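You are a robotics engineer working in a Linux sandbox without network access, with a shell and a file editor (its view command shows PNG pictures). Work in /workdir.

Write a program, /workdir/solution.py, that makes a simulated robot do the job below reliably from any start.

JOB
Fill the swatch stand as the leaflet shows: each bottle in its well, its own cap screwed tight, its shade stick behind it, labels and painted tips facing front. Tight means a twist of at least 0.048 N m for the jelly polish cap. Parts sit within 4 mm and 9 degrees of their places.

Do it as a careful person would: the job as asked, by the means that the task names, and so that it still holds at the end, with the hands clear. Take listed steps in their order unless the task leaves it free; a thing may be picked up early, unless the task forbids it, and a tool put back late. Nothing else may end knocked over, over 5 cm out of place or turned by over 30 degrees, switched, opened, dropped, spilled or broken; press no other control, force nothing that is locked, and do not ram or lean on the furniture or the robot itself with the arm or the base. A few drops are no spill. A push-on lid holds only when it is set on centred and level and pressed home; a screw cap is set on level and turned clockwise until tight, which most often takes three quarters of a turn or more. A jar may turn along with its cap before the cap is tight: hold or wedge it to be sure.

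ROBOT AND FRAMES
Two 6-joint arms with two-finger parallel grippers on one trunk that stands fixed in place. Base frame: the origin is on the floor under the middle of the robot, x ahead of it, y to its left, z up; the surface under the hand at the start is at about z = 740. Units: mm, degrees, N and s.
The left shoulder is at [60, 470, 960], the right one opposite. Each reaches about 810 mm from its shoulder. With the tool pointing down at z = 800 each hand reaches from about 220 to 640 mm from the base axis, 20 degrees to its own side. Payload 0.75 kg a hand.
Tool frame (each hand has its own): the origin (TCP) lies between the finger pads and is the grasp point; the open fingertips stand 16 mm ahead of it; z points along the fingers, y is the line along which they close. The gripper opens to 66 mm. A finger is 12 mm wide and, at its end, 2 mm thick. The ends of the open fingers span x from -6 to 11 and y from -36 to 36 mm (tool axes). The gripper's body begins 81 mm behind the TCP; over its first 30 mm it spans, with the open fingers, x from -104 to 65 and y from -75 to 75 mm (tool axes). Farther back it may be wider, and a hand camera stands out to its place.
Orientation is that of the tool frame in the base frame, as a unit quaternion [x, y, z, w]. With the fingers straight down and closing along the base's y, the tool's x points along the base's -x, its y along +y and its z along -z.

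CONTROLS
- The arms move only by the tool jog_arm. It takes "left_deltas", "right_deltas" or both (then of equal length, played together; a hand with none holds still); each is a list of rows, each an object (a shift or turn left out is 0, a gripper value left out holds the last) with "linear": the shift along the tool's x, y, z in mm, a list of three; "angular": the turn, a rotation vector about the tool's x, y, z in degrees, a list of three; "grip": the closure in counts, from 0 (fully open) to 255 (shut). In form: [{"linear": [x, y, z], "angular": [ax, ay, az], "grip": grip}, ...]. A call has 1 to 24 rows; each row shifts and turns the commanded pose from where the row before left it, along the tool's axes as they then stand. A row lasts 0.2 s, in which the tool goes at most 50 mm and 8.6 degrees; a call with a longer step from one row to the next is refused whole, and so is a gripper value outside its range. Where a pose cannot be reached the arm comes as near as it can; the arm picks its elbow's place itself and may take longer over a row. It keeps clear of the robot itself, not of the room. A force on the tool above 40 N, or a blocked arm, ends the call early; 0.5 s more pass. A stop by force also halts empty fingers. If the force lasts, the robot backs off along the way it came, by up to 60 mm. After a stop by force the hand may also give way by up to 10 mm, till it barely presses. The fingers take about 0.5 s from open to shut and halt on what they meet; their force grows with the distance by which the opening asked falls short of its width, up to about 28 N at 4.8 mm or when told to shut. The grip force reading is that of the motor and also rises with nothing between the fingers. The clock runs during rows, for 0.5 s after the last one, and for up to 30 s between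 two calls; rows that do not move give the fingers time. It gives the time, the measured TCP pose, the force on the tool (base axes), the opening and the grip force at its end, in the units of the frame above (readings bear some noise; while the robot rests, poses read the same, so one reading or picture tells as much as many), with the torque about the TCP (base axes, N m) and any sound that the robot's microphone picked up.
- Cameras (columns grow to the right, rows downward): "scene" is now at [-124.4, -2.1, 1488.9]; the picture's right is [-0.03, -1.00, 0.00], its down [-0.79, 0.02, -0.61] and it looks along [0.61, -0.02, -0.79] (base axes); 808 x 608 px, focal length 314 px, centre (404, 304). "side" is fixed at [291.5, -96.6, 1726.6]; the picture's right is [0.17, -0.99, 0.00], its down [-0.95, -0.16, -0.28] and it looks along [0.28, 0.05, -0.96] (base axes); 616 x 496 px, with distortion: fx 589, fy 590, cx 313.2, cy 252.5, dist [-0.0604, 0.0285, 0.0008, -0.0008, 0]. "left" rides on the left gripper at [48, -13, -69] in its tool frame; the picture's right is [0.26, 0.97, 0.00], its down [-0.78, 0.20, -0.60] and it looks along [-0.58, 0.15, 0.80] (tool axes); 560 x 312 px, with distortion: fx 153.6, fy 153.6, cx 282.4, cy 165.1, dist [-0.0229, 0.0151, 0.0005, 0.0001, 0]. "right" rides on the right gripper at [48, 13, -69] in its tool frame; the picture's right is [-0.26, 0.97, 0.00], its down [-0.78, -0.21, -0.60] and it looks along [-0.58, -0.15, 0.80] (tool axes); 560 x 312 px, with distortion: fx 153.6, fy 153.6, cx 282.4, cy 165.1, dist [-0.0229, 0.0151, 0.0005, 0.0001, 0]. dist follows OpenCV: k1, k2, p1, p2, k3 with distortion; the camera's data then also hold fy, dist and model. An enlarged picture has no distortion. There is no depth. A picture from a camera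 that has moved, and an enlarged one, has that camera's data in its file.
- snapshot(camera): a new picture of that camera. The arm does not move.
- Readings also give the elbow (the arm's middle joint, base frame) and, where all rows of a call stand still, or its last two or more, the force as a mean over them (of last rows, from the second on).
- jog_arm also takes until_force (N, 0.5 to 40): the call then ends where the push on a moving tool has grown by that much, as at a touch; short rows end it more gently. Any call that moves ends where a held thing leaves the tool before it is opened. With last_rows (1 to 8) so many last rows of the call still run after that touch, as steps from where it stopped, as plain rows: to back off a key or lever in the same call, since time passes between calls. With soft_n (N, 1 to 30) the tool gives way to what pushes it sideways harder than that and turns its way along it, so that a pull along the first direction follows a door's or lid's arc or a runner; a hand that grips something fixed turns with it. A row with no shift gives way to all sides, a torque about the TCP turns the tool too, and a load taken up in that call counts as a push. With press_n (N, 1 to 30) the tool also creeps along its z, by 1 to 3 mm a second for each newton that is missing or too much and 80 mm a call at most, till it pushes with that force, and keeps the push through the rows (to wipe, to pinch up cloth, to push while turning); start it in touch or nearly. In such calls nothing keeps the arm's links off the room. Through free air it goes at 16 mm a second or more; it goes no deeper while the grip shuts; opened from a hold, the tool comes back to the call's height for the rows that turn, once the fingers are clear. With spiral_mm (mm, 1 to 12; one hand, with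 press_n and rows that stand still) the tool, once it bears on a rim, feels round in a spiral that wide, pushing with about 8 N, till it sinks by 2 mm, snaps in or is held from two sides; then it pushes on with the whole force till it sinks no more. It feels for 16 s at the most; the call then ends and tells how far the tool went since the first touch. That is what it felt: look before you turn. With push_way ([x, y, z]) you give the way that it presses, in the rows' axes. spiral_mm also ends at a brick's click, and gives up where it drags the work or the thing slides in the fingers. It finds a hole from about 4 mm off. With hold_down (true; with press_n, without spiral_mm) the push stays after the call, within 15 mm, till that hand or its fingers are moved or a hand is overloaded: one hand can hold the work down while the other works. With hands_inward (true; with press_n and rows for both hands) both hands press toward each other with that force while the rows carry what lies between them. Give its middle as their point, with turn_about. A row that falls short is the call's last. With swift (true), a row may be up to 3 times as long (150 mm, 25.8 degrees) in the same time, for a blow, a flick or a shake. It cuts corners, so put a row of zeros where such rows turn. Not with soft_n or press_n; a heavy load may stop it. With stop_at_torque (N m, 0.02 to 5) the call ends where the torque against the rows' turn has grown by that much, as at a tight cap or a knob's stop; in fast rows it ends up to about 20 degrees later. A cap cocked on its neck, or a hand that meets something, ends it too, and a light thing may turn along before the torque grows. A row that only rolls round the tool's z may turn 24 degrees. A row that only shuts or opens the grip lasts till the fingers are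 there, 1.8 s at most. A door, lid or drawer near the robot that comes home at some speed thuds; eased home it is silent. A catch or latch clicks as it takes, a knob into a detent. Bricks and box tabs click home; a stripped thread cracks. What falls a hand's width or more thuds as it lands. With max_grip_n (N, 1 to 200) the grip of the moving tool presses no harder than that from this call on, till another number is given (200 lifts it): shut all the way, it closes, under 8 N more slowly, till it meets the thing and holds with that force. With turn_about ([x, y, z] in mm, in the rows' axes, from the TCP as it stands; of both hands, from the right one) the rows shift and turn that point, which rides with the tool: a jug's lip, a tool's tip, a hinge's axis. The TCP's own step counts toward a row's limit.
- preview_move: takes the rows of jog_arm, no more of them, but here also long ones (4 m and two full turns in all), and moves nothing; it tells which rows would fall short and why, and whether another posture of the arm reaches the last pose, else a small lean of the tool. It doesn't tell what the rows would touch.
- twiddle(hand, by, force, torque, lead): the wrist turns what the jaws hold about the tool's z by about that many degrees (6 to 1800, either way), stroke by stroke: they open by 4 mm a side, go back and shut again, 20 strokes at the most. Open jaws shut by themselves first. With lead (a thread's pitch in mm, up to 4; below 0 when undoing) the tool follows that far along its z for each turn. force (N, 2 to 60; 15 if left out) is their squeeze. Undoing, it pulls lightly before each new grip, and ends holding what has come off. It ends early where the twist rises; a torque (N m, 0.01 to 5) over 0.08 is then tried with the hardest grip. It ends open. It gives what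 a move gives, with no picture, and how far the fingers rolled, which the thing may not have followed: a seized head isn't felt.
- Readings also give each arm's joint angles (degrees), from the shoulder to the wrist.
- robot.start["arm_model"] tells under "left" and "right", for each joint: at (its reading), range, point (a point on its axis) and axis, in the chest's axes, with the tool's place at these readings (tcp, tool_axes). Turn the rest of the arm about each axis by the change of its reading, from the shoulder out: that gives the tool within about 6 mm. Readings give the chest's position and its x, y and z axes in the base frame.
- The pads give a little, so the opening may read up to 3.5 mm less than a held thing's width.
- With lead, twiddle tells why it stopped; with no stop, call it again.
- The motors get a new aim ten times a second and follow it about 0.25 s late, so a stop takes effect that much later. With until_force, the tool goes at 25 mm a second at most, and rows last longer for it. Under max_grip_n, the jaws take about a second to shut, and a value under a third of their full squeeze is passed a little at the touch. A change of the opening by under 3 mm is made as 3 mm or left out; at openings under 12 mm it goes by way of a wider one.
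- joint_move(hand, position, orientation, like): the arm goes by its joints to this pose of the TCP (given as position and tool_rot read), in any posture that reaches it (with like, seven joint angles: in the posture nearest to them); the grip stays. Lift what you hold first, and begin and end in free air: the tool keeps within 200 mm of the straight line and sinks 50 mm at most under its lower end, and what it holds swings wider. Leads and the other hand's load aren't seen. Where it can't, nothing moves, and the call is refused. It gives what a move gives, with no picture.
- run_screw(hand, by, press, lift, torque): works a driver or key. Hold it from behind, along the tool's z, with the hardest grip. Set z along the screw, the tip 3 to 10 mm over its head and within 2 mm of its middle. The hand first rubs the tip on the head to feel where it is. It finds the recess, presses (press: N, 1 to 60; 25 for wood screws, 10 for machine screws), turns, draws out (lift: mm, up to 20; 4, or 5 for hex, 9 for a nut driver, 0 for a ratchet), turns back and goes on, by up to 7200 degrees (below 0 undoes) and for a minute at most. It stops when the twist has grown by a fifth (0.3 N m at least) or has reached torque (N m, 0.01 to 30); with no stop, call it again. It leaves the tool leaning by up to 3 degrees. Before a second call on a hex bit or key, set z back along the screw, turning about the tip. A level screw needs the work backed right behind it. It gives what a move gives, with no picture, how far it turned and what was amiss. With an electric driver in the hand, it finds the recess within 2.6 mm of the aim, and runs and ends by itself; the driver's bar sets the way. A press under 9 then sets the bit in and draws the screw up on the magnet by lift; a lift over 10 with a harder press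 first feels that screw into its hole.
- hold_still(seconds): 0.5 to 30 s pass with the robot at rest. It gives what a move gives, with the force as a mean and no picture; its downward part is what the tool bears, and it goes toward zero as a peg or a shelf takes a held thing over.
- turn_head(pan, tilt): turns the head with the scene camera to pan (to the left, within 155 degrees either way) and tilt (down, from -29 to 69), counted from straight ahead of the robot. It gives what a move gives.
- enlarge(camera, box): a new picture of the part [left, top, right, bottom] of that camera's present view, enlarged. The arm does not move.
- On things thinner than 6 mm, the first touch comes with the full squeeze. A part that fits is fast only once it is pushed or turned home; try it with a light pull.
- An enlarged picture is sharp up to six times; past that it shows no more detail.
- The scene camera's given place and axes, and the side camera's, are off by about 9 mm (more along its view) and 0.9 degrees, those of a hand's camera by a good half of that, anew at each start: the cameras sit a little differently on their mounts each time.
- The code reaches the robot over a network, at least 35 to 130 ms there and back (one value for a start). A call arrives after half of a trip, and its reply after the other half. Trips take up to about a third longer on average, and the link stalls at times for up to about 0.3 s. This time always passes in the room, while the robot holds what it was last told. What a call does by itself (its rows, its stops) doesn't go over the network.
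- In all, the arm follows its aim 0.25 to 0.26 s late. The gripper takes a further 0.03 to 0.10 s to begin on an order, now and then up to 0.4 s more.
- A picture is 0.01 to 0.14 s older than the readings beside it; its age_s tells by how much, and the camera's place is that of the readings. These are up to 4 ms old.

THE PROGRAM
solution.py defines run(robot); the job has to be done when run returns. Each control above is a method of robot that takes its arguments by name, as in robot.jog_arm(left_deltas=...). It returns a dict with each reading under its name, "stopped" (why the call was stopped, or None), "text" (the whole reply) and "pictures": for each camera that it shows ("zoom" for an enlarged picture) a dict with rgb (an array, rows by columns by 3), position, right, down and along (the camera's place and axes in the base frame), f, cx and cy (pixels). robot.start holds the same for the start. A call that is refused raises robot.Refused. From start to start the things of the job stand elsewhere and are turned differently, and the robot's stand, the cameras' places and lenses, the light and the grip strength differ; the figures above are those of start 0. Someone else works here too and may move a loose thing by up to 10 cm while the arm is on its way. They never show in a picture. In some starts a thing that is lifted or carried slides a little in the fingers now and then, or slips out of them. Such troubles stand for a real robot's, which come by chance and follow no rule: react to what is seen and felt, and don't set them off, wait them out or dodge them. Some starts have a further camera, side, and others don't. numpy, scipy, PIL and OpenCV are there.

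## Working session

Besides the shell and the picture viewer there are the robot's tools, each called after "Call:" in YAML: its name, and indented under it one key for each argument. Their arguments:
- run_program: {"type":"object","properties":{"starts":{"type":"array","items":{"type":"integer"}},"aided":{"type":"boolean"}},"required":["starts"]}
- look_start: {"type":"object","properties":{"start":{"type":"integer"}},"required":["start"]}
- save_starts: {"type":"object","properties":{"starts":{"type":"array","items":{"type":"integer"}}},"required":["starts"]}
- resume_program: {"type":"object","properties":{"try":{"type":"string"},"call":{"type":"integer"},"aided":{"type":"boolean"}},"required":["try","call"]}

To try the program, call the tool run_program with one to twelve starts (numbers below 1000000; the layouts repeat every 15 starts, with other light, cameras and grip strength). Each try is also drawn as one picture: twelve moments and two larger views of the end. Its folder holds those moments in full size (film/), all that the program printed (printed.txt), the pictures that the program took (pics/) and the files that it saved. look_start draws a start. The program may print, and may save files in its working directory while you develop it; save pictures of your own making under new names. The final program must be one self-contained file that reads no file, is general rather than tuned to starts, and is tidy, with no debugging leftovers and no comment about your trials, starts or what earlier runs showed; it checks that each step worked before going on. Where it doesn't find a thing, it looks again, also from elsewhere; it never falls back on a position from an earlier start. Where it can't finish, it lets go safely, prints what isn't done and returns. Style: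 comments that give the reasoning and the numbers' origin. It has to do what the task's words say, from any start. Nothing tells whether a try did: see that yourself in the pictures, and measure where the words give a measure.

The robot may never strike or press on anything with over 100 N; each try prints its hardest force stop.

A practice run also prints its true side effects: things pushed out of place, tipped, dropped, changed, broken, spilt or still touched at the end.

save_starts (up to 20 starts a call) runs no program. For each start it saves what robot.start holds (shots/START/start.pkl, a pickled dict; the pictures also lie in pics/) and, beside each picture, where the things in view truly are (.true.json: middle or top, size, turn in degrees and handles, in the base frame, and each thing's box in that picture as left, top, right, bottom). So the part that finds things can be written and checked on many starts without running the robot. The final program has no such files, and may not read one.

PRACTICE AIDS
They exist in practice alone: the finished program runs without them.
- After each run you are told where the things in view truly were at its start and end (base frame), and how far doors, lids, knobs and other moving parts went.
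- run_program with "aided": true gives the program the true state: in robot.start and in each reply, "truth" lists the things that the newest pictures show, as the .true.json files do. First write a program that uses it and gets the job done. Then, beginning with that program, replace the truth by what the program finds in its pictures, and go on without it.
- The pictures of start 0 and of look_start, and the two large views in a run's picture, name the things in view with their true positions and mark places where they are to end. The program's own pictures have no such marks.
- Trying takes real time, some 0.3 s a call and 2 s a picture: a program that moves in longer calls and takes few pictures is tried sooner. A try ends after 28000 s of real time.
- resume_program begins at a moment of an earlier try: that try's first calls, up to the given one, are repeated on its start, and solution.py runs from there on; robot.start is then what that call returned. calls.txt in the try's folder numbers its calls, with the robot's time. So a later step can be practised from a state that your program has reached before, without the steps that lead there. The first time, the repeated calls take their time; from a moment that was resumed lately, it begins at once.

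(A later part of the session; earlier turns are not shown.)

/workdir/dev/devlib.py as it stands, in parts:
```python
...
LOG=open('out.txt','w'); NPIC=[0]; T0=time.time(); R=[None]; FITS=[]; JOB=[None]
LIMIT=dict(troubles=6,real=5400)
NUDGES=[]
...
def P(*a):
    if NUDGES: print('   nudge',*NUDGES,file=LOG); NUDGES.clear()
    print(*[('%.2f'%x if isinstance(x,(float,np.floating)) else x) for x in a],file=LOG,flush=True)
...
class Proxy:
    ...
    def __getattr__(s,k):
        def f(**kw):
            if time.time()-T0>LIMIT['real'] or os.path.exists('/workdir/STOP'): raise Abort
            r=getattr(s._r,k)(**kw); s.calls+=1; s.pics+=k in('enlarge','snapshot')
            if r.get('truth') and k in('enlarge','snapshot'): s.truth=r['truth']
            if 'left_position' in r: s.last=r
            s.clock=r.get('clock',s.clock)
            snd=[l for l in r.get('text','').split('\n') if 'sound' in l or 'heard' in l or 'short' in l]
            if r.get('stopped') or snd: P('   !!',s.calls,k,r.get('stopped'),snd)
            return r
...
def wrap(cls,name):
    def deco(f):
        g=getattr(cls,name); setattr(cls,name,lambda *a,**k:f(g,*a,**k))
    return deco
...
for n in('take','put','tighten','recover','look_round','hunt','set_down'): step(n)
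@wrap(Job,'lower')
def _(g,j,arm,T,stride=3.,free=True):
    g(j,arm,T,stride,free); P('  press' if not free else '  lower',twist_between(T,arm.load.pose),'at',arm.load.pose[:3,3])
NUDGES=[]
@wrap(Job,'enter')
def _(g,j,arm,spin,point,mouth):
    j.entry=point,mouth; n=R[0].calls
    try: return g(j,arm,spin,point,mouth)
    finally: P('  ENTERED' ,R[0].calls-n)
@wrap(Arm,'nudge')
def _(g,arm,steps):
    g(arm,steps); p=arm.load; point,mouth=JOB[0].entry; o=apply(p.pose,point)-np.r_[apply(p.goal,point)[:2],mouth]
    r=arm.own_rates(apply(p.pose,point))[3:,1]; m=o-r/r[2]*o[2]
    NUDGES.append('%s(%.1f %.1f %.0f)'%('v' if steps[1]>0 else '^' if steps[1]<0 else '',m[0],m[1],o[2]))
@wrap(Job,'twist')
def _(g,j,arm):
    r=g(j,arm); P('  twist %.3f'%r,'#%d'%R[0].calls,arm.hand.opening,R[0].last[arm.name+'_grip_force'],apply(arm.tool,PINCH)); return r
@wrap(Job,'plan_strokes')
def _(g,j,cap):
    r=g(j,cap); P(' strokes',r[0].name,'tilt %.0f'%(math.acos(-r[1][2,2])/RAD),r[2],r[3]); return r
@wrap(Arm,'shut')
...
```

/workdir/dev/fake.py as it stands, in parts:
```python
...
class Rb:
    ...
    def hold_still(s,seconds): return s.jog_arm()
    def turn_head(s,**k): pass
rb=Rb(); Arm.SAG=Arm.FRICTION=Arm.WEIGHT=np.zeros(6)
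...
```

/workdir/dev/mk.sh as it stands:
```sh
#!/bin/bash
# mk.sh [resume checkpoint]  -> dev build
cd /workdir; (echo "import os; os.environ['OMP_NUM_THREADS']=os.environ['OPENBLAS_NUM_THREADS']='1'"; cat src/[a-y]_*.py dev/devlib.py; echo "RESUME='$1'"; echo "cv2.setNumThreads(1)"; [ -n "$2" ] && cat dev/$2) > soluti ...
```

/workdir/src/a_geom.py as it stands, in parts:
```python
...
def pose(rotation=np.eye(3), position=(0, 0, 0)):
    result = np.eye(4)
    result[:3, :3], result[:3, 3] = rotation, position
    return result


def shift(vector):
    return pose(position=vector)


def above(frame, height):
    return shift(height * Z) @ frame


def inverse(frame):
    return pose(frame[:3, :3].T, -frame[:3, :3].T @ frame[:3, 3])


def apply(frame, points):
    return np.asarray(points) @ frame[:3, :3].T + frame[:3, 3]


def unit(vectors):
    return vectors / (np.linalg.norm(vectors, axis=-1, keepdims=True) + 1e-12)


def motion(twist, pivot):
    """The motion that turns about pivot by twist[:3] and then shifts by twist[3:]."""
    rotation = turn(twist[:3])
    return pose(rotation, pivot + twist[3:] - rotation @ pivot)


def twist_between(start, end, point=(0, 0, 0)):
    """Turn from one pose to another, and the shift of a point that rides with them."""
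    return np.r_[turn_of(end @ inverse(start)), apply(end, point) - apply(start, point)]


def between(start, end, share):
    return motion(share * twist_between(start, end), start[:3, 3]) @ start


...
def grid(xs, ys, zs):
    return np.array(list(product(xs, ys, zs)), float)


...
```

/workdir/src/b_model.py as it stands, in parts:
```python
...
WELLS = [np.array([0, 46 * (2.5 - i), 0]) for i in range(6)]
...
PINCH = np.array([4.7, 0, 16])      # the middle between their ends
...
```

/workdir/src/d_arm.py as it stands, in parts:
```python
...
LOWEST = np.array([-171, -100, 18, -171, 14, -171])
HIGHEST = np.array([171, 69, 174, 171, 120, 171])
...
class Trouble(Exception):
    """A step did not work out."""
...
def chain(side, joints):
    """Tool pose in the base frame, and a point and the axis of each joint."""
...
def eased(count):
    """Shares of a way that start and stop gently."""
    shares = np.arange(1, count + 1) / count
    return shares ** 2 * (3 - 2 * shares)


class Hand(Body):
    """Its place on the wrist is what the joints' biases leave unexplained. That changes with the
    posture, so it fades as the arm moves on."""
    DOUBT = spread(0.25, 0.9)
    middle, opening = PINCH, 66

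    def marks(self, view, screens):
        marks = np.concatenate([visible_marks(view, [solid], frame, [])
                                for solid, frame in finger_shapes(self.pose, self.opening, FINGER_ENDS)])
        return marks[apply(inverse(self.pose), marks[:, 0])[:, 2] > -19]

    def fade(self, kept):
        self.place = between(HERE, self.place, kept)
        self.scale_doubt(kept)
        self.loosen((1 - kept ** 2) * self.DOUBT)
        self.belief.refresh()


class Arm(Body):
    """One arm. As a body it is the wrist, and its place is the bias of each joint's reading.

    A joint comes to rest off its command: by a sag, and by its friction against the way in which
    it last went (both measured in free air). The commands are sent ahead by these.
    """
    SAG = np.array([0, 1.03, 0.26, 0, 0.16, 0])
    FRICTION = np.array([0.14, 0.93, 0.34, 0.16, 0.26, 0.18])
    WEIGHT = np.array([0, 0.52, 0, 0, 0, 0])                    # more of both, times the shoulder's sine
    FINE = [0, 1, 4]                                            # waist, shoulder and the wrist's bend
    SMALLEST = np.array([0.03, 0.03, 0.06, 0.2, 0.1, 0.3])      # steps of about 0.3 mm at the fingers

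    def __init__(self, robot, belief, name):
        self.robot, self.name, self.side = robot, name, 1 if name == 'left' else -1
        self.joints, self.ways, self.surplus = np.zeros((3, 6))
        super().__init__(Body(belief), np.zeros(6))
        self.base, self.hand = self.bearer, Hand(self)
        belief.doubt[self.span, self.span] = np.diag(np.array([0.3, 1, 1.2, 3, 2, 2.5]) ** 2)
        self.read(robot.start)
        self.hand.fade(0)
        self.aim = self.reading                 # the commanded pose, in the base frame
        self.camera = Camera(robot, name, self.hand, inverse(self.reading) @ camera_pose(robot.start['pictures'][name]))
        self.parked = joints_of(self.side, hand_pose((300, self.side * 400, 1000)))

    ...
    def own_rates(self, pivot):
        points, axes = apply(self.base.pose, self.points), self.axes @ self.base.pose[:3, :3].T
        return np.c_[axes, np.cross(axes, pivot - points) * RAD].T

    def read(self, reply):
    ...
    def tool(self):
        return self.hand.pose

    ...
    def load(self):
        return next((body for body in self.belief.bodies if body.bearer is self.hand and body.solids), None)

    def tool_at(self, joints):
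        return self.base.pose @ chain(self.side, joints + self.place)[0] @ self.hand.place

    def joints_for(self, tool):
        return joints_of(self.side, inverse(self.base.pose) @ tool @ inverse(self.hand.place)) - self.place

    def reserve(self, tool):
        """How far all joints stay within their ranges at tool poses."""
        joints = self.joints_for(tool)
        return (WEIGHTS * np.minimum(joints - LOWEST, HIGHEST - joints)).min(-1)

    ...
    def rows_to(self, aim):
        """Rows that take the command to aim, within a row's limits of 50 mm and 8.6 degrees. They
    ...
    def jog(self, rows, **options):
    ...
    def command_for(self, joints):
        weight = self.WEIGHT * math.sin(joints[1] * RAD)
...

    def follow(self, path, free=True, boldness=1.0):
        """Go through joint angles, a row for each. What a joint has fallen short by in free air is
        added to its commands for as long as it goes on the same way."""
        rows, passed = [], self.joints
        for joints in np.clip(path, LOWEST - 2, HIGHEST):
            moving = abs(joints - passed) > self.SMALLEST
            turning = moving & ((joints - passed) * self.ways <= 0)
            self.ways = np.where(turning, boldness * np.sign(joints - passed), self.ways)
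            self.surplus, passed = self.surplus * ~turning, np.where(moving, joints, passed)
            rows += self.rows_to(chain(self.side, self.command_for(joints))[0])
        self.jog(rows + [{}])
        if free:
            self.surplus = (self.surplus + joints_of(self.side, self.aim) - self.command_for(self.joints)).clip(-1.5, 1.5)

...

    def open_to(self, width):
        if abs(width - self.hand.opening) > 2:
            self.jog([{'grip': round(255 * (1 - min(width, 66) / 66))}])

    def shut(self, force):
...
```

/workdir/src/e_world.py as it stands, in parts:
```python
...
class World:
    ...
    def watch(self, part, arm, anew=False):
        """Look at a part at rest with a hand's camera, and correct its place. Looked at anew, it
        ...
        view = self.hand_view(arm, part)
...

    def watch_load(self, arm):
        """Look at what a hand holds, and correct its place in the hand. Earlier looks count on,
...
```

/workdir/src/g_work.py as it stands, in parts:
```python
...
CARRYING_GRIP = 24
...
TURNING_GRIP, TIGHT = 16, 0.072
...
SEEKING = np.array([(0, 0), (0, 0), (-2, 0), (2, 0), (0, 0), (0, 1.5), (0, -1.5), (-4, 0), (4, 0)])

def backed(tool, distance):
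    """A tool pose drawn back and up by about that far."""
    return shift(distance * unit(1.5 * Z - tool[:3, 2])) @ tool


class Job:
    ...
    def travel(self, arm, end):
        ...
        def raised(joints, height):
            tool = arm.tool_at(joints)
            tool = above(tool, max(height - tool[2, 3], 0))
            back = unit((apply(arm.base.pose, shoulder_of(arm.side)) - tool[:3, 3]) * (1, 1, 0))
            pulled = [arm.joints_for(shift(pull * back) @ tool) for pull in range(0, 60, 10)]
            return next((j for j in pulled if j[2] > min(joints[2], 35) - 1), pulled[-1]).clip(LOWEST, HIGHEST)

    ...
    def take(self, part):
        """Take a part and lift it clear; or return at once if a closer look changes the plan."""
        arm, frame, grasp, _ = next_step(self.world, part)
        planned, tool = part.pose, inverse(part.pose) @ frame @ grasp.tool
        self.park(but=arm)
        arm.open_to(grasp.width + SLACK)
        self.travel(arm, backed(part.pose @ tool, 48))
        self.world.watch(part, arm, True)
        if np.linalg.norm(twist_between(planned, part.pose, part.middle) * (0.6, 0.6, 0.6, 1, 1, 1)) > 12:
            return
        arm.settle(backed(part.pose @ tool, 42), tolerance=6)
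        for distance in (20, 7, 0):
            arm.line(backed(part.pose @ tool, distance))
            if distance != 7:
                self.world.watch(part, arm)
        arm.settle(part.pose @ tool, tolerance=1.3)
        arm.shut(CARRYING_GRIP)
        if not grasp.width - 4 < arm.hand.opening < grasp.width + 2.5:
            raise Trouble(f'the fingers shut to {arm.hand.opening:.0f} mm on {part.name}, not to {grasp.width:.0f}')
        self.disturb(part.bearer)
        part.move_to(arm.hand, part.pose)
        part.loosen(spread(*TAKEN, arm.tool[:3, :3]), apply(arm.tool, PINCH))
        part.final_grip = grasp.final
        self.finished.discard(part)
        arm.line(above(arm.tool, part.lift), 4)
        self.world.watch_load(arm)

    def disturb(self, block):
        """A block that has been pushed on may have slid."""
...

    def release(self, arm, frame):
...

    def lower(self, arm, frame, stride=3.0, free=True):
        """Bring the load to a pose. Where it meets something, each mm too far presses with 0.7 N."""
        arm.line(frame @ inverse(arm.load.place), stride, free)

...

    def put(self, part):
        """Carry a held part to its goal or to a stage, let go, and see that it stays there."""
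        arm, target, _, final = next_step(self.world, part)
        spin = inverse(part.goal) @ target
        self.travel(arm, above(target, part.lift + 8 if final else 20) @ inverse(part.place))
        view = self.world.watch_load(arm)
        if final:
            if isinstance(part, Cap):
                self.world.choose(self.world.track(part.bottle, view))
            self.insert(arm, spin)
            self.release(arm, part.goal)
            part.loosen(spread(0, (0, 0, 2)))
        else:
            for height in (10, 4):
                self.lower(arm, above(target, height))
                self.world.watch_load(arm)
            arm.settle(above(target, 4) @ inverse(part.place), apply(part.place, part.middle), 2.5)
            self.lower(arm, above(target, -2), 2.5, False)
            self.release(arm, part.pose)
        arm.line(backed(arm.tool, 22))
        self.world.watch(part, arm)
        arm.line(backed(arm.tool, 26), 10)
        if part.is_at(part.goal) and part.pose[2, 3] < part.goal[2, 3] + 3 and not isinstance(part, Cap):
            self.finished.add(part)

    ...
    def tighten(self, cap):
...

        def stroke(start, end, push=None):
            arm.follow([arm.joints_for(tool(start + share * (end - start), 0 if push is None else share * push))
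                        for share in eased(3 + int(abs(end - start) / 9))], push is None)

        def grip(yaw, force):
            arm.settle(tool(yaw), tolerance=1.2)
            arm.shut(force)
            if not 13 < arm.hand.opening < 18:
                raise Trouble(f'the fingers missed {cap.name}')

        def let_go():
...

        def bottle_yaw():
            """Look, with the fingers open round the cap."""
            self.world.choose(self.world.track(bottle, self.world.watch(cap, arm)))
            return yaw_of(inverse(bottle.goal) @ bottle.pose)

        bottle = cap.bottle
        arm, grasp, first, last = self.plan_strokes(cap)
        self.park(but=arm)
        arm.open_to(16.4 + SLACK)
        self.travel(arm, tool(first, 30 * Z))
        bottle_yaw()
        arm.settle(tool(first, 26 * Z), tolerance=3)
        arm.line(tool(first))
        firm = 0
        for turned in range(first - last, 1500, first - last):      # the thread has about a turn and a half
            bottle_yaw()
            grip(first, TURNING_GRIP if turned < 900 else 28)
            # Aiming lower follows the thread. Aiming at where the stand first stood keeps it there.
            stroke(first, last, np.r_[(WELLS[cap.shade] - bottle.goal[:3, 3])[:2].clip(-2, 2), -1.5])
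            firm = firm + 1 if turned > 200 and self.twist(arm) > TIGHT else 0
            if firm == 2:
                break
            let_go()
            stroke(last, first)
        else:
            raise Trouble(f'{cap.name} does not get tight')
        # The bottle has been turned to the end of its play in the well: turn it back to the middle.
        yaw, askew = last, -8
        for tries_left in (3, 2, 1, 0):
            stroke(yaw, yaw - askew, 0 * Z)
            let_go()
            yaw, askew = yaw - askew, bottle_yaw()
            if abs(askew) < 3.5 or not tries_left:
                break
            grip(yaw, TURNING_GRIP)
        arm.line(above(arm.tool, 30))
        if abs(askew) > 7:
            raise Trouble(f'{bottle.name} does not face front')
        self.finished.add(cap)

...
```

```bash
cd /workdir; python - <<'E'
p='src/d_arm.py'; s=open(p).read()
a=s.index("    FINE = [0, 1, 4]"); b=s.index("    def __init__(self, robot, belief, name)")
s=s[:a]+'''    SMALLEST = np.array([0.03, 0.03, 0.06, 0.2, 0.1, 0.3])      # steps of about 0.3 mm at the fingers
    SMOOTH = np.array([0.45, 1.2, 1.5, 1.5, 1.5, 0.1])          # over shorter ways they move in jerks

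'''+s[b:]
a=s.index("    def follow(self"); b=s.index("    def open_to(self")
s=s[:a]+'''    def follow(self, path):
        """Go through joint angles, a row for each."""
        rows, passed = [], self.joints
        for joints in np.clip(path, LOWEST - 2, HIGHEST):
            moving = abs(joints - passed) > self.SMALLEST
            self.ways, passed = np.where(moving, np.sign(joints - passed), self.ways), np.where(moving, joints, passed)
            rows += self.rows_to(chain(self.side, self.command_for(joints))[0])
        self.jog(rows + [{}])

    def swing(self, *stops):
        """Go from one set of joint angles to the next, at up to 150 mm and 35 degrees a second."""
        path, self.surplus = [self.joints], np.zeros(6)
        for joints in stops:
            distance = np.linalg.norm(twist_between(self.tool_at(path[-1]), self.tool_at(joints))[3:])
            path += glide(path[-1], joints, 2 + int(max(distance / 20, abs(joints - path[-1]).max() / 4.5)))
        self.follow(path[1:])

    def straight(self, start, end, stride):
        """The joint angles along a straight way between tool poses, about stride mm apart."""
        twist = twist_between(start, end)
        count = 2 + int(max(np.linalg.norm(twist[3:]) / stride, np.linalg.norm(twist[:3]) / 4))
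        return [self.joints_for(between(start, end, share)) for share in eased(count)]

    def line(self, tool, stride=6.0):
        self.follow(self.straight(self.tool, tool, stride))

    def run_up(self, tool, point, away):
        """Come to a pose from a start that lies away from it, to within a millimetre. For that all
        joints have to run a fair way; so the start is also turned a little about a point of the hand.
        Half of what a joint then misses by is made up for from there on."""
        end, pivot = self.joints_for(tool).clip(LOWEST, HIGHEST), apply(tool, point)
        turns = grid(range(-6, 7, 2), (-3, -1.5, 0, 1.5, 3), [0])[:, :2] @ np.array([Z, tool[:3, 1]])
        starts = np.array([motion(np.r_[turned, away], pivot) @ tool for turned in turns])
        merits = ((abs(self.joints_for(starts) - end) / self.SMOOTH).clip(0, 1).sum(1)
                  - 0.05 * np.linalg.norm(turns, axis=1) + self.reserve(starts).clip(None, 0))
        path = self.straight(self.tool, starts[merits.argmax()], 7)
        self.follow(path + path[-1:] + glide(path[-1], end, 4 + int(np.linalg.norm(away) / 6)))
        self.surplus = (self.surplus + (end - self.joints) / 2).clip(-1, 1)

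    def settle(self, tool, point, away, tolerance, tries=3):
        """Run up till a point of the hand is within tolerance of its place, along x, y and z."""
        for _ in range(tries):
            self.run_up(tool, point, away)
            if np.linalg.norm(twist_between(self.tool, tool, point)[3:] / tolerance) < 1:
                break

    def sink(self, point, depth):
        """Lower a point by the shoulder alone; that leaves the other joints where they were set."""
        rate = self.own_rates(point)[5, 1]
        self.follow(glide(self.joints, self.joints - np.eye(6)[1] * depth / rate, 4))

'''+s[b:]
s=s.replace('''class Hand(Body):''','''def glide(start, end, count):
    return [start + share * (end - start) for share in eased(count)]


class Hand(Body):''')
s=s.replace('''it last went (both measured in free air). The commands are sent ahead by these.''','''it last went (both measured in free air). The commands are sent ahead by these.''')
s=s.replace("self.aim = self.reading                 # the commanded pose, in the base frame","self.aim = None                         # the commanded pose, in the base frame")
open(p,'w').write(s)

p='src/g_work.py'; s=open(p).read()
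s=s.replace('''def backed(tool, distance):
    """A tool pose drawn back and up by about that far."""
    return shift(distance * unit(1.5 * Z - tool[:3, 2])) @ tool
''','''def way_out(tool):
    """The direction in which a hand comes and goes: back and up."""
    return unit(1.5 * Z - tool[:3, 2])


def backed(tool, distance):
    return shift(distance * way_out(tool)) @ tool
''')
s=s.replace("for pull in range(0, 60, 10)]","for pull in range(0, 130, 10)]")
a=s.index("        arm.settle(backed(part.pose @ tool, 42)"); b=s.index("        arm.shut(CARRYING_GRIP)")
s=s[:a]+'''        arm.run_up(backed(part.pose @ tool, 20), PINCH, 22 * way_out(arm.tool))
        self.world.watch(part, arm)
        for _ in range(3):
            arm.run_up(part.pose @ tool, PINCH, 16 * way_out(arm.tool))
            self.world.watch(part, arm)
            if np.linalg.norm(twist_between(arm.tool, part.pose @ tool, PINCH)[3:] * (1, 1, 0.6)) < 1.5:
                break
'''+s[b:]
a=s.index("    def lower(self"); b=s.index("    def put(self")
s=s[:a]+'''    def lower(self, arm, frame, stride=3.0):
        """Bring the load to a pose. Where it meets something, each mm too far presses with 0.7 N."""
        arm.line(frame @ inverse(arm.load.place), stride)

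    def hover(self, arm, frame, point, tolerance, tries):
        """Bring the load to a pose in free air, with most care for one point of it."""
        place = arm.load.place
        arm.settle(frame @ inverse(place), apply(place, point), 14 * Z, tolerance, tries)

    def enter(self, arm, spin, point, mouth):
        """Lead a point of the load into the mouth of its goal: line it up just over that, and sink."""
        def height():
            return apply(part.pose, point)[2] - mouth

        def over(aside, lift):
            goal = part.goal @ spin
            arc = arm.own_rates(apply(goal, point))[3:, 1]      # the way that it will sink
            return shift(np.r_[aside, mouth - apply(goal, point)[2]] + lift * arc / arc[2]) @ goal

        part = arm.load
        self.hover(arm, over((0, 0), 5), point, 99, 1)
        self.world.watch_load(arm)
        for aside in SEEKING * part.tolerance:
            self.hover(arm, over(aside, 2.5), point, np.r_[part.tolerance, 4], 4)
            for _ in range(2):
                if height() > -2.5:
                    arm.sink(apply(part.pose, point), height() + 4)
            self.disturb(self.kit.stand)
            self.world.watch_load(arm)
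            if height() < -2:
                return
            arm.sink(apply(part.pose, point), -7)
        raise Trouble(f'{part.name} does not go in')

    def insert(self, arm, spin):
        """Lead the load into its goal, mouth by mouth, and press it down."""
        part = arm.load
        for point, mouth in part.entries:
            self.enter(arm, spin, point, mouth)
        for height in (-1, -4):
            if part.pose[2, 3] > part.goal[2, 3] + 2.5:
                self.lower(arm, above(part.goal @ spin, height), 2.5)
        if part.pose[2, 3] > part.goal[2, 3] + 6:
            raise Trouble(f'{part.name} does not go all the way down')

'''+s[b:]
a=s.index("            for height in (10, 4):"); b=s.index("            self.release(arm, part.pose)")
s=s[:a]+'''            for height, tries in ((7, 1), (3, 3)):
                self.hover(arm, above(target, height), part.middle, (2, 2, 3), tries)
                self.world.watch_load(arm)
            arm.sink(apply(part.pose, part.middle), (part.pose - target)[2, 3] + 2)
'''+s[b:]
a=s.index("        def stroke(start, end, push=None):"); b=s.index("            if not 13 < arm.hand.opening < 18:")
s=s[:a]+'''        def stroke(start, end, offsets):
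            arm.follow([arm.joints_for(tool(start + share * (end - start), offsets(share)))
                        for share in eased(3 + int(abs(end - start) / 9))])

        def grip(yaw, force):
            arm.settle(tool(yaw), PINCH, 16 * Z, (1.2, 1.2, 2.5))
            arm.shut(force)
'''+s[b:]
a=s.index("        bottle_yaw()\n        arm.settle(tool(first, 26"); b=s.index("        arm.line(above(arm.tool, 30))\n        if abs(askew)")
s=s[:a]+'''        firm = 0
        for turned in range(first - last, 1500, first - last):      # the thread has about a turn and a half
            bottle_yaw()
            grip(first, TURNING_GRIP if turned < 900 else 28)
            # Aiming lower follows the thread. Aiming at where the stand first stood keeps it there.
            push = np.r_[(WELLS[cap.shade] - bottle.goal[:3, 3])[:2].clip(-2, 2), -1.5]
            stroke(first, last, lambda share: share * push)
            firm = firm + 1 if turned > 200 and self.twist(arm) > TIGHT else 0
            if firm == 2:
                break
            let_go()
            stroke(last, first, lambda share: 16 * min(5 * share, 1) * Z)
        else:
            raise Trouble(f'{cap.name} does not get tight')
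        # The bottle has been turned to the end of its play in the well: turn it back to the middle.
        yaw, askew = last, -8
        for tries_left in (3, 2, 1, 0):
            stroke(yaw, yaw - askew, lambda share: 0)
            let_go()
            yaw, askew = yaw - askew, bottle_yaw()
            if abs(askew) < 3.5 or not tries_left:
                break
            grip(yaw, TURNING_GRIP)
'''+s[b:]
s=s.replace('''"""Look, with the fingers open round the cap."""''','''"""Look, with the fingers open round the cap or over it."""''')
open(p,'w').write(s)

p='dev/devlib.py'; s=open(p).read()
a=s.index("@wrap(Job,'lower')"); b=s.index("@wrap(Job,'twist')")
s=s[:a]+'''@wrap(Job,'lower')
def _(g,j,arm,T,stride=3.):
    g(j,arm,T,stride); P('  lower',twist_between(T,arm.load.pose),'at',arm.load.pose[:3,3])
@wrap(Job,'enter')
def _(g,j,arm,spin,point,mouth):
    j.entry=point,mouth; n=R[0].calls
    try: return g(j,arm,spin,point,mouth)
    finally: P('  ENTERED' ,R[0].calls-n); j.entry=None
RUNS=[]
@wrap(Arm,'run_up')
def _(g,arm,tool,point,away):
    s0=arm.surplus; g(arm,tool,point,away); NUDGES.append('(%.1f %.1f %.0f)'%tuple(twist_between(tool,arm.tool,point)[3:]))
    RUNS.append((arm.side,arm.joints,arm.joints-arm.joints_for(tool),s0,arm.ways)); pickle.dump(RUNS,open('runs.pkl','wb'))
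@wrap(Arm,'sink')
def _(g,arm,pt,depth):
    g(arm,pt,depth); p=arm.load
    if getattr(JOB[0],'entry',None):
        point,mouth=JOB[0].entry; o=apply(p.pose,point)-np.r_[apply(p.goal,point)[:2],mouth]
        NUDGES.append('%s(%.1f %.1f %.1f)'%('v' if depth>0 else '^',*o))
'''+s[b:]
s=s.replace("if r.get('stopped') or snd: P('   !!',s.calls,k,r.get('stopped'),snd)","if r.get('stopped') or snd: P('   !!',s.calls,k,r.get('stopped'),snd,r.get('left_joint angles'),r.get('right_joint angles'))")
s=s.replace("LIMIT=dict(troubles=6,real=5400)","LIMIT=dict(troubles=4,real=5400)")
open(p,'w').write(s)
E
cat > dev/sum.sh <<'E'
#!/bin/bash
# sum.sh RUN : short summary of each start of a run
cd /workdir/runs; for d in $1*; do echo; echo "== $d"; grep -E "^(TAKE|PUT|TIGHTEN|PRINT|END|SET|HUNT|ABORT|Traceback|  ENTERED|   !!)" $d/out.txt | awk '{ if ($1=="TAKE"||$1=="PUT"||$1=="TIGHTEN") { if (!q) printf " %s%s%s%s", substr($1,1,2), substr($2,1,1), substr($3,2,1), (FULL?$5:"") } else if ($1=="ENTERED") printf "(%s)",$2; else if ($1=="!!") { if (n++<3) print "\n" substr($0,1,130) } else print "\n" substr($0,1,130) }' FULL=$2; done
E
chmod +x dev/sum.sh; cd dev; sed -i "s/    def turn_head(s,\*\*k): pass/    def turn_head(s,**k): pass\n    def joint_move(s,hand,position,**k): s.T[hand]=hand_pose(position); return s.jog_arm()/" fake.py; timeout 500 python fake.py 100 2>&1 | tail -5 | cut -c1-600; cd ..; dev/mk.sh
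```

```text
SHORT 2.4 right [-118.   25.   12.] [ 37. -23.  99.]
pus4 1/36; tas5 0/28; pus5 1/34; tas5 0/36; 
SHORT 2.0 right [-118.   89.   12.] [ 37. -69.  99.]
pus5 1/38; tas6 0/24; pus6 0/26; The stand is filled and the caps are tight.
2089.000000000138 605
```

Call:
run_program:
  starts: [145,146,147,143]
  aided: true

```text
start 145: the program ran to its end; ended at 2622 s after 1362 calls; force stops 0; side effects: none; picture: runs/032_start145/film.png
truly, at the start (base frame, mm): jelly polish bottle middle [523.0, 187.0, 768.0], turned -90.0 degrees; shade stick middle [616.0, -243.0, 800.0], turned -90.0 degrees; jelly polish bottle middle [486.0, 139.0, 768.0], turned -152.0 degrees; shade stick middle [616.0, 190.0, 800.0], turned -90.0 degrees; jelly polish bottle middle [523.0, 232.0, 768.0], turned -90.0 degrees; shade stick middle [616.0, -329.0, 800.0], turned -90.0 degrees; jelly polish bottle middle [473.0, 232.0, 768.0], turned -90.0 degrees; shade stick middle [616.0, 233.0, 800.0], turned -90.0 degrees; jelly polish bottle middle [528.0, 132.0, 768.0], turned 104.0 degrees; shade stick middle [616.0, 147.0, 800.0], turned -90.0 degrees; jelly polish bottle middle [473.0, 187.0, 768.0], turned -90.0 degrees; shade stick middle [616.0, -286.0, 800.0], turned -90.0 degrees; jelly polish cap middle [473.0, -328.0, 782.0], turned -90.0 degrees; jelly polish cap middle [523.0, -283.0, 782.0], turned -90.0 degrees; jelly polish cap middle [473.0, -238.0, 782.0], turned -90.0 degrees; jelly polish cap middle [523.0, -328.0, 782.0], turned -90.0 degrees
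truly, at the end (base frame, mm): jelly polish bottle middle [536.0, 67.0, 779.0], turned -90.0 degrees; shade stick middle [578.0, 67.0, 804.0], turned -90.0 degrees; jelly polish bottle middle [536.0, 21.0, 779.0], turned -91.0 degrees; shade stick middle [581.0, 22.0, 804.0], turned -90.0 degrees; jelly polish bottle middle [535.0, -24.0, 779.0], turned -91.0 degrees; shade stick middle [581.0, -24.0, 804.0], turned -90.0 degrees; jelly polish bottle middle [536.0, -71.0, 779.0], turned -91.0 degrees; shade stick middle [581.0, -71.0, 804.0], turned -90.0 degrees; jelly polish bottle middle [534.0, -117.0, 779.0], turned -91.0 degrees; shade stick middle [580.0, -116.0, 804.0], turned -90.0 degrees; jelly polish bottle middle [534.0, -163.0, 779.0], turned -91.0 degrees; shade stick middle [580.0, -163.0, 804.0], turned -90.0 degrees; jelly polish cap middle [536.0, 67.0, 794.0], turned 76.0 degrees; jelly polish cap middle [536.0, 21.0, 794.0], turned 59.0 degrees; jelly polish cap middle [535.0, -24.0, 794.0], turned 56.0 degrees; jelly polish cap middle [536.0, -71.0, 794.0], turned 75.0 degrees
The stand is filled and the caps are tight.

start 146: the program ran to its end; ended at 2329 s after 1188 calls; force stops 0; side effects: none; picture: runs/032_start146/film.png
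truly, at the start (base frame, mm): jelly polish bottle middle [523.0, 137.0, 768.0], turned -90.0 degrees; shade stick middle [616.0, -293.0, 800.0], turned -90.0 degrees; jelly polish bottle middle [473.0, 92.0, 768.0], turned -90.0 degrees; shade stick middle [616.0, 140.0, 800.0], turned -90.0 degrees; jelly polish bottle middle [541.0, 198.0, 768.0], turned 12.0 degrees; shade stick middle [616.0, -379.0, 800.0], turned -90.0 degrees; jelly polish bottle middle [473.0, 182.0, 768.0], turned -90.0 degrees; shade stick middle [616.0, 183.0, 800.0], turned -90.0 degrees; jelly polish bottle middle [523.0, 92.0, 768.0], turned -90.0 degrees; shade stick middle [616.0, 97.0, 800.0], turned -90.0 degrees; jelly polish bottle middle [473.0, 137.0, 768.0], turned -90.0 degrees; shade stick middle [616.0, -336.0, 800.0], turned -90.0 degrees; jelly polish cap middle [473.0, -378.0, 782.0], turned -90.0 degrees; jelly polish cap middle [523.0, -333.0, 782.0], turned -90.0 degrees; jelly polish cap middle [473.0, -288.0, 782.0], turned -90.0 degrees; jelly polish cap middle [523.0, -378.0, 782.0], turned -90.0 degrees
truly, at the end (base frame, mm): jelly polish bottle middle [536.0, 17.0, 779.0], turned -91.0 degrees; shade stick middle [577.0, 18.0, 804.0], turned -90.0 degrees; jelly polish bottle middle [536.0, -27.0, 779.0], turned -91.0 degrees; shade stick middle [582.0, -28.0, 804.0], turned -90.0 degrees; jelly polish bottle middle [535.0, -73.0, 779.0], turned -91.0 degrees; shade stick middle [578.0, -74.0, 804.0], turned -90.0 degrees; jelly polish bottle middle [536.0, -119.0, 779.0], turned -90.0 degrees; shade stick middle [577.0, -120.0, 804.0], turned -90.0 degrees; jelly polish bottle middle [535.0, -165.0, 779.0], turned -91.0 degrees; shade stick middle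 [577.0, -166.0, 804.0], turned -90.0 degrees; jelly polish bottle middle [535.0, -212.0, 779.0], turned -91.0 degrees; shade stick middle [576.0, -212.0, 804.0], turned -90.0 degrees; jelly polish cap middle [536.0, 17.0, 794.0], turned 103.0 degrees; jelly polish cap middle [536.0, -27.0, 794.0], turned 44.0 degrees; jelly polish cap middle [535.0, -73.0, 794.0], turned 60.0 degrees; jelly polish cap middle [536.0, -119.0, 794.0], turned 105.0 degrees
The stand is filled and the caps are tight.

start 147: the program ran to its end; ended at 622 s after 341 calls; force stops 0; side effects: none; picture: runs/032_start147/film.png
truly, at the start (base frame, mm): jelly polish bottle middle [573.0, 187.0, 768.0], turned -90.0 degrees; shade stick middle [666.0, -243.0, 800.0], turned -90.0 degrees; jelly polish bottle middle [528.0, 124.0, 768.0], turned -127.0 degrees; shade stick middle [666.0, 190.0, 800.0], turned -90.0 degrees; jelly polish bottle middle [573.0, 232.0, 768.0], turned -90.0 degrees; shade stick middle [666.0, -329.0, 800.0], turned -90.0 degrees; jelly polish bottle middle [523.0, 232.0, 768.0], turned -90.0 degrees; shade stick middle [666.0, 233.0, 800.0], turned -90.0 degrees; jelly polish bottle middle [578.0, 130.0, 768.0], turned -5.0 degrees; shade stick middle [666.0, 147.0, 800.0], turned -90.0 degrees; jelly polish bottle middle [523.0, 187.0, 768.0], turned -90.0 degrees; shade stick middle [666.0, -286.0, 800.0], turned -90.0 degrees; jelly polish cap middle [523.0, -328.0, 782.0], turned -90.0 degrees; jelly polish cap middle [573.0, -283.0, 782.0], turned -90.0 degrees; jelly polish cap middle [523.0, -238.0, 782.0], turned -90.0 degrees; jelly polish cap middle [573.0, -328.0, 782.0], turned -90.0 degrees
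truly, at the end (base frame, mm): jelly polish bottle middle [585.0, 67.0, 779.0], turned -91.0 degrees; shade stick middle [665.0, -243.0, 800.0], turned -90.0 degrees; jelly polish bottle middle [584.0, 21.0, 779.0], turned -93.0 degrees; shade stick middle [665.0, 190.0, 800.0], turned -90.0 degrees; jelly polish bottle middle [585.0, -25.0, 779.0], turned -89.0 degrees; shade stick middle [665.0, -329.0, 800.0], turned -90.0 degrees; jelly polish bottle middle [585.0, -71.0, 779.0], turned -89.0 degrees; shade stick middle [665.0, 233.0, 800.0], turned -90.0 degrees; jelly polish bottle middle [578.0, 130.0, 768.0], turned -5.0 degrees; shade stick middle [665.0, 147.0, 800.0], turned -90.0 degrees; jelly polish bottle middle [523.0, 187.0, 768.0], turned -90.0 degrees; shade stick middle [665.0, -286.0, 800.0], turned -90.0 degrees; jelly polish cap middle [523.0, -328.0, 782.0], turned -90.0 degrees; jelly polish cap middle [573.0, -283.0, 782.0], turned -90.0 degrees; jelly polish cap middle [523.0, -238.0, 782.0], turned -90.0 degrees; jelly polish cap middle [573.0, -328.0, 782.0], turned -90.0 degrees
ABORT

start 143: the program ran to its end; ended at 2587 s after 1303 calls; force stops 0; side effects: none; picture: runs/032_start143/film.png
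truly, at the start (base frame, mm): jelly polish bottle middle [523.0, 187.0, 768.0], turned -90.0 degrees; shade stick middle [616.0, -243.0, 800.0], turned -90.0 degrees; jelly polish bottle middle [482.0, 126.0, 768.0], turned 61.0 degrees; shade stick middle [616.0, 190.0, 800.0], turned -90.0 degrees; jelly polish bottle middle [523.0, 232.0, 768.0], turned -90.0 degrees; shade stick middle [616.0, -329.0, 800.0], turned -90.0 degrees; jelly polish bottle middle [473.0, 232.0, 768.0], turned -90.0 degrees; shade stick middle [616.0, 233.0, 800.0], turned -90.0 degrees; jelly polish bottle middle [523.0, 142.0, 768.0], turned -90.0 degrees; shade stick middle [616.0, 147.0, 800.0], turned -90.0 degrees; jelly polish bottle middle [473.0, 187.0, 768.0], turned -90.0 degrees; shade stick middle [616.0, -286.0, 800.0], turned -90.0 degrees; jelly polish cap middle [473.0, -328.0, 782.0], turned -90.0 degrees; jelly polish cap middle [523.0, -283.0, 782.0], turned -90.0 degrees; jelly polish cap middle [473.0, -238.0, 782.0], turned -90.0 degrees; jelly polish cap middle [542.0, -387.0, 749.0], turned 90.0 degrees
truly, at the end (base frame, mm): jelly polish bottle middle [536.0, 68.0, 779.0], turned -91.0 degrees; shade stick middle [578.0, 67.0, 804.0], turned -90.0 degrees; jelly polish bottle middle [537.0, 23.0, 779.0], turned -90.0 degrees; shade stick middle [582.0, 21.0, 804.0], turned -90.0 degrees; jelly polish bottle middle [536.0, -24.0, 779.0], turned -90.0 degrees; shade stick middle [582.0, -25.0, 804.0], turned -90.0 degrees; jelly polish bottle middle [536.0, -70.0, 779.0], turned -90.0 degrees; shade stick middle [582.0, -70.0, 804.0], turned -90.0 degrees; jelly polish bottle middle [536.0, -116.0, 779.0], turned -91.0 degrees; shade stick middle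 [581.0, -116.0, 804.0], turned -90.0 degrees; jelly polish bottle middle [536.0, -162.0, 779.0], turned -90.0 degrees; shade stick middle [580.0, -162.0, 804.0], turned -92.0 degrees; jelly polish cap middle [536.0, 68.0, 794.0], turned 118.0 degrees; jelly polish cap middle [537.0, 23.0, 794.0], turned 73.0 degrees; jelly polish cap middle [536.0, -24.0, 794.0], turned 58.0 degrees; jelly polish cap middle [536.0, -70.0, 794.0], turned 162.0 degrees
The stand is filled and the caps are tight.
```

```bash
cd /workdir; dev/sum.sh 032
```

```text
== 032_start143
 TAb1 PUb1(6) TAb2 PUb2 TAb2 PUb2(16) TAb3 PUb3 TAb3 PUb3(10)
PRINT Trying again, since bottle 03 Ice does not go all the way down.
 PUb3(7) TAb4 PUb4 TAb4 PUb4(8)
PRINT Trying again, since bottle 04 Blush does not go all the way down.
 PUb4(6) TAb5 PUb5 TAb5 PUb5(8) TAb6 PUb6 TAb6 PUb6(5) TAc1 PUc1(6)(5) TIc1 TAc2 PUc2(7)(5) TIc2 TAc3 PUc3(5)(5) TIc3 TAc4 PUc4(6)(5) TIc4 TAc5 PUc5(12)(13) TIc5 TAc6 PUc6(7)(11) TIc6 TAs1 PUs1 TAs1 PUs1(8)
PRINT Trying again, since stick 01 Snow does not go all the way down.
 PUs1(8)
PRINT Trying again, since stick 01 Snow does not go all the way down.
 PUs1 TAs1 PUs1(9) TAs2 PUs2(6) TAs3 PUs3(8) TAs4 PUs4 TAs4 PUs4(8) TAs5 PUs5 TAs5 PUs5(6) TAs6 PUs6(5)
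PRINT The stand is filled and the caps are tight.

END #1303 clock 2586 real 4440 cpu 208 pics 346

== 032_start145
 TAb1 PUb1(6) TAb2 TAb2 PUb2(6) TAb3 PUb3 TAb3 PUb3(5) TAb4 PUb4 TAb4 PUb4(7) TAb5 PUb5 TAb5 PUb5(7) TAb6 PUb6 TAb6 PUb6(7) TAc1 PUc1(13)(13) TIc1 TAc2 PUc2(13)(11) TIc2 TAc3 PUc3(5)(7) TIc3 TAc4 PUc4(5)(8) TIc4 TAc5 PUc5(8)(5) TIc5 TAc6 PUc6(7)(6) TIc6 TAs1 PUs1 TAs1 PUs1(9)
PRINT Trying again, since stick 01 Snow does not go all the way down.
 PUs1(61)
PRINT Trying again, since stick 01 Snow does not go in.
 PUs1 TAs1 PUs1(39) TAs2 PUs2(11) TAs3 PUs3(8) TAs4 PUs4 TAs4 PUs4(22) TAs5 PUs5 TAs5 PUs5(9) TAs6 PUs6(13)
PRINT The stand is filled and the caps are tight.

END #1362 clock 2620 real 4620 cpu 169 pics 334

== 032_start146
 TAb1 PUb1(6) TAb2 PUb2 TAb2 PUb2(16) TAb3 PUb3 TAb3 PUb3(5) TAb4 PUb4 TAb4 PUb4(5) TAb5 PUb5 TAb5 PUb5(6) TAb6 PUb6 TAb6 PUb6(6) TAc1 PUc1(6)(7) TIc1 TAc2 PUc2(5)(7) TIc2 TAc3 PUc3(8)(6) TIc3 TAc4 PUc4(6)(5) TIc4 TAc5 PUc5(6)(6) TIc5 TAc6 PUc6(6)(7) TIc6 TAs1
PRINT Trying again, since the fingers shut to 0 mm on stick 01 Snow, not to 10.
 TAs1 PUs1 TAs1 PUs1(5) TAs2 PUs2 TAs2 PUs2(5) TAs3 PUs3(11) TAs4 PUs4 TAs4 PUs4(6) TAs5 PUs5 TAs5 PUs5(5) TAs6 PUs6(8)
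PRINT The stand is filled and the caps are tight.

END #1188 clock 2327 real 3980 cpu 175 pics 315

== 032_start147
 TAb1 PUb1(54)
PRINT Trying again, since bottle 01 Snow does not go in.
 PUb1(10) TAb2 PUb2 TAb2 PUb2(11)
PRINT Trying again, since bottle 02 Coral does not go all the way down.
 PUb2(6) TAb3 PUb3 TAb3 PUb3(8) TAb4 PUb4 TAb4 PUb4(12) TAb5
PRINT Trying again, since bottle 05 Dusk is not where it was thought to be.
 TAb5
PRINT Trying again, since bottle 05 Dusk is not where it was thought to be.
 TAb5
PRINT Trying again, since bottle 05 Dusk is not where it was thought to be.

ABORT

END #341 clock 622 real 1019 cpu 83 pics 117
```

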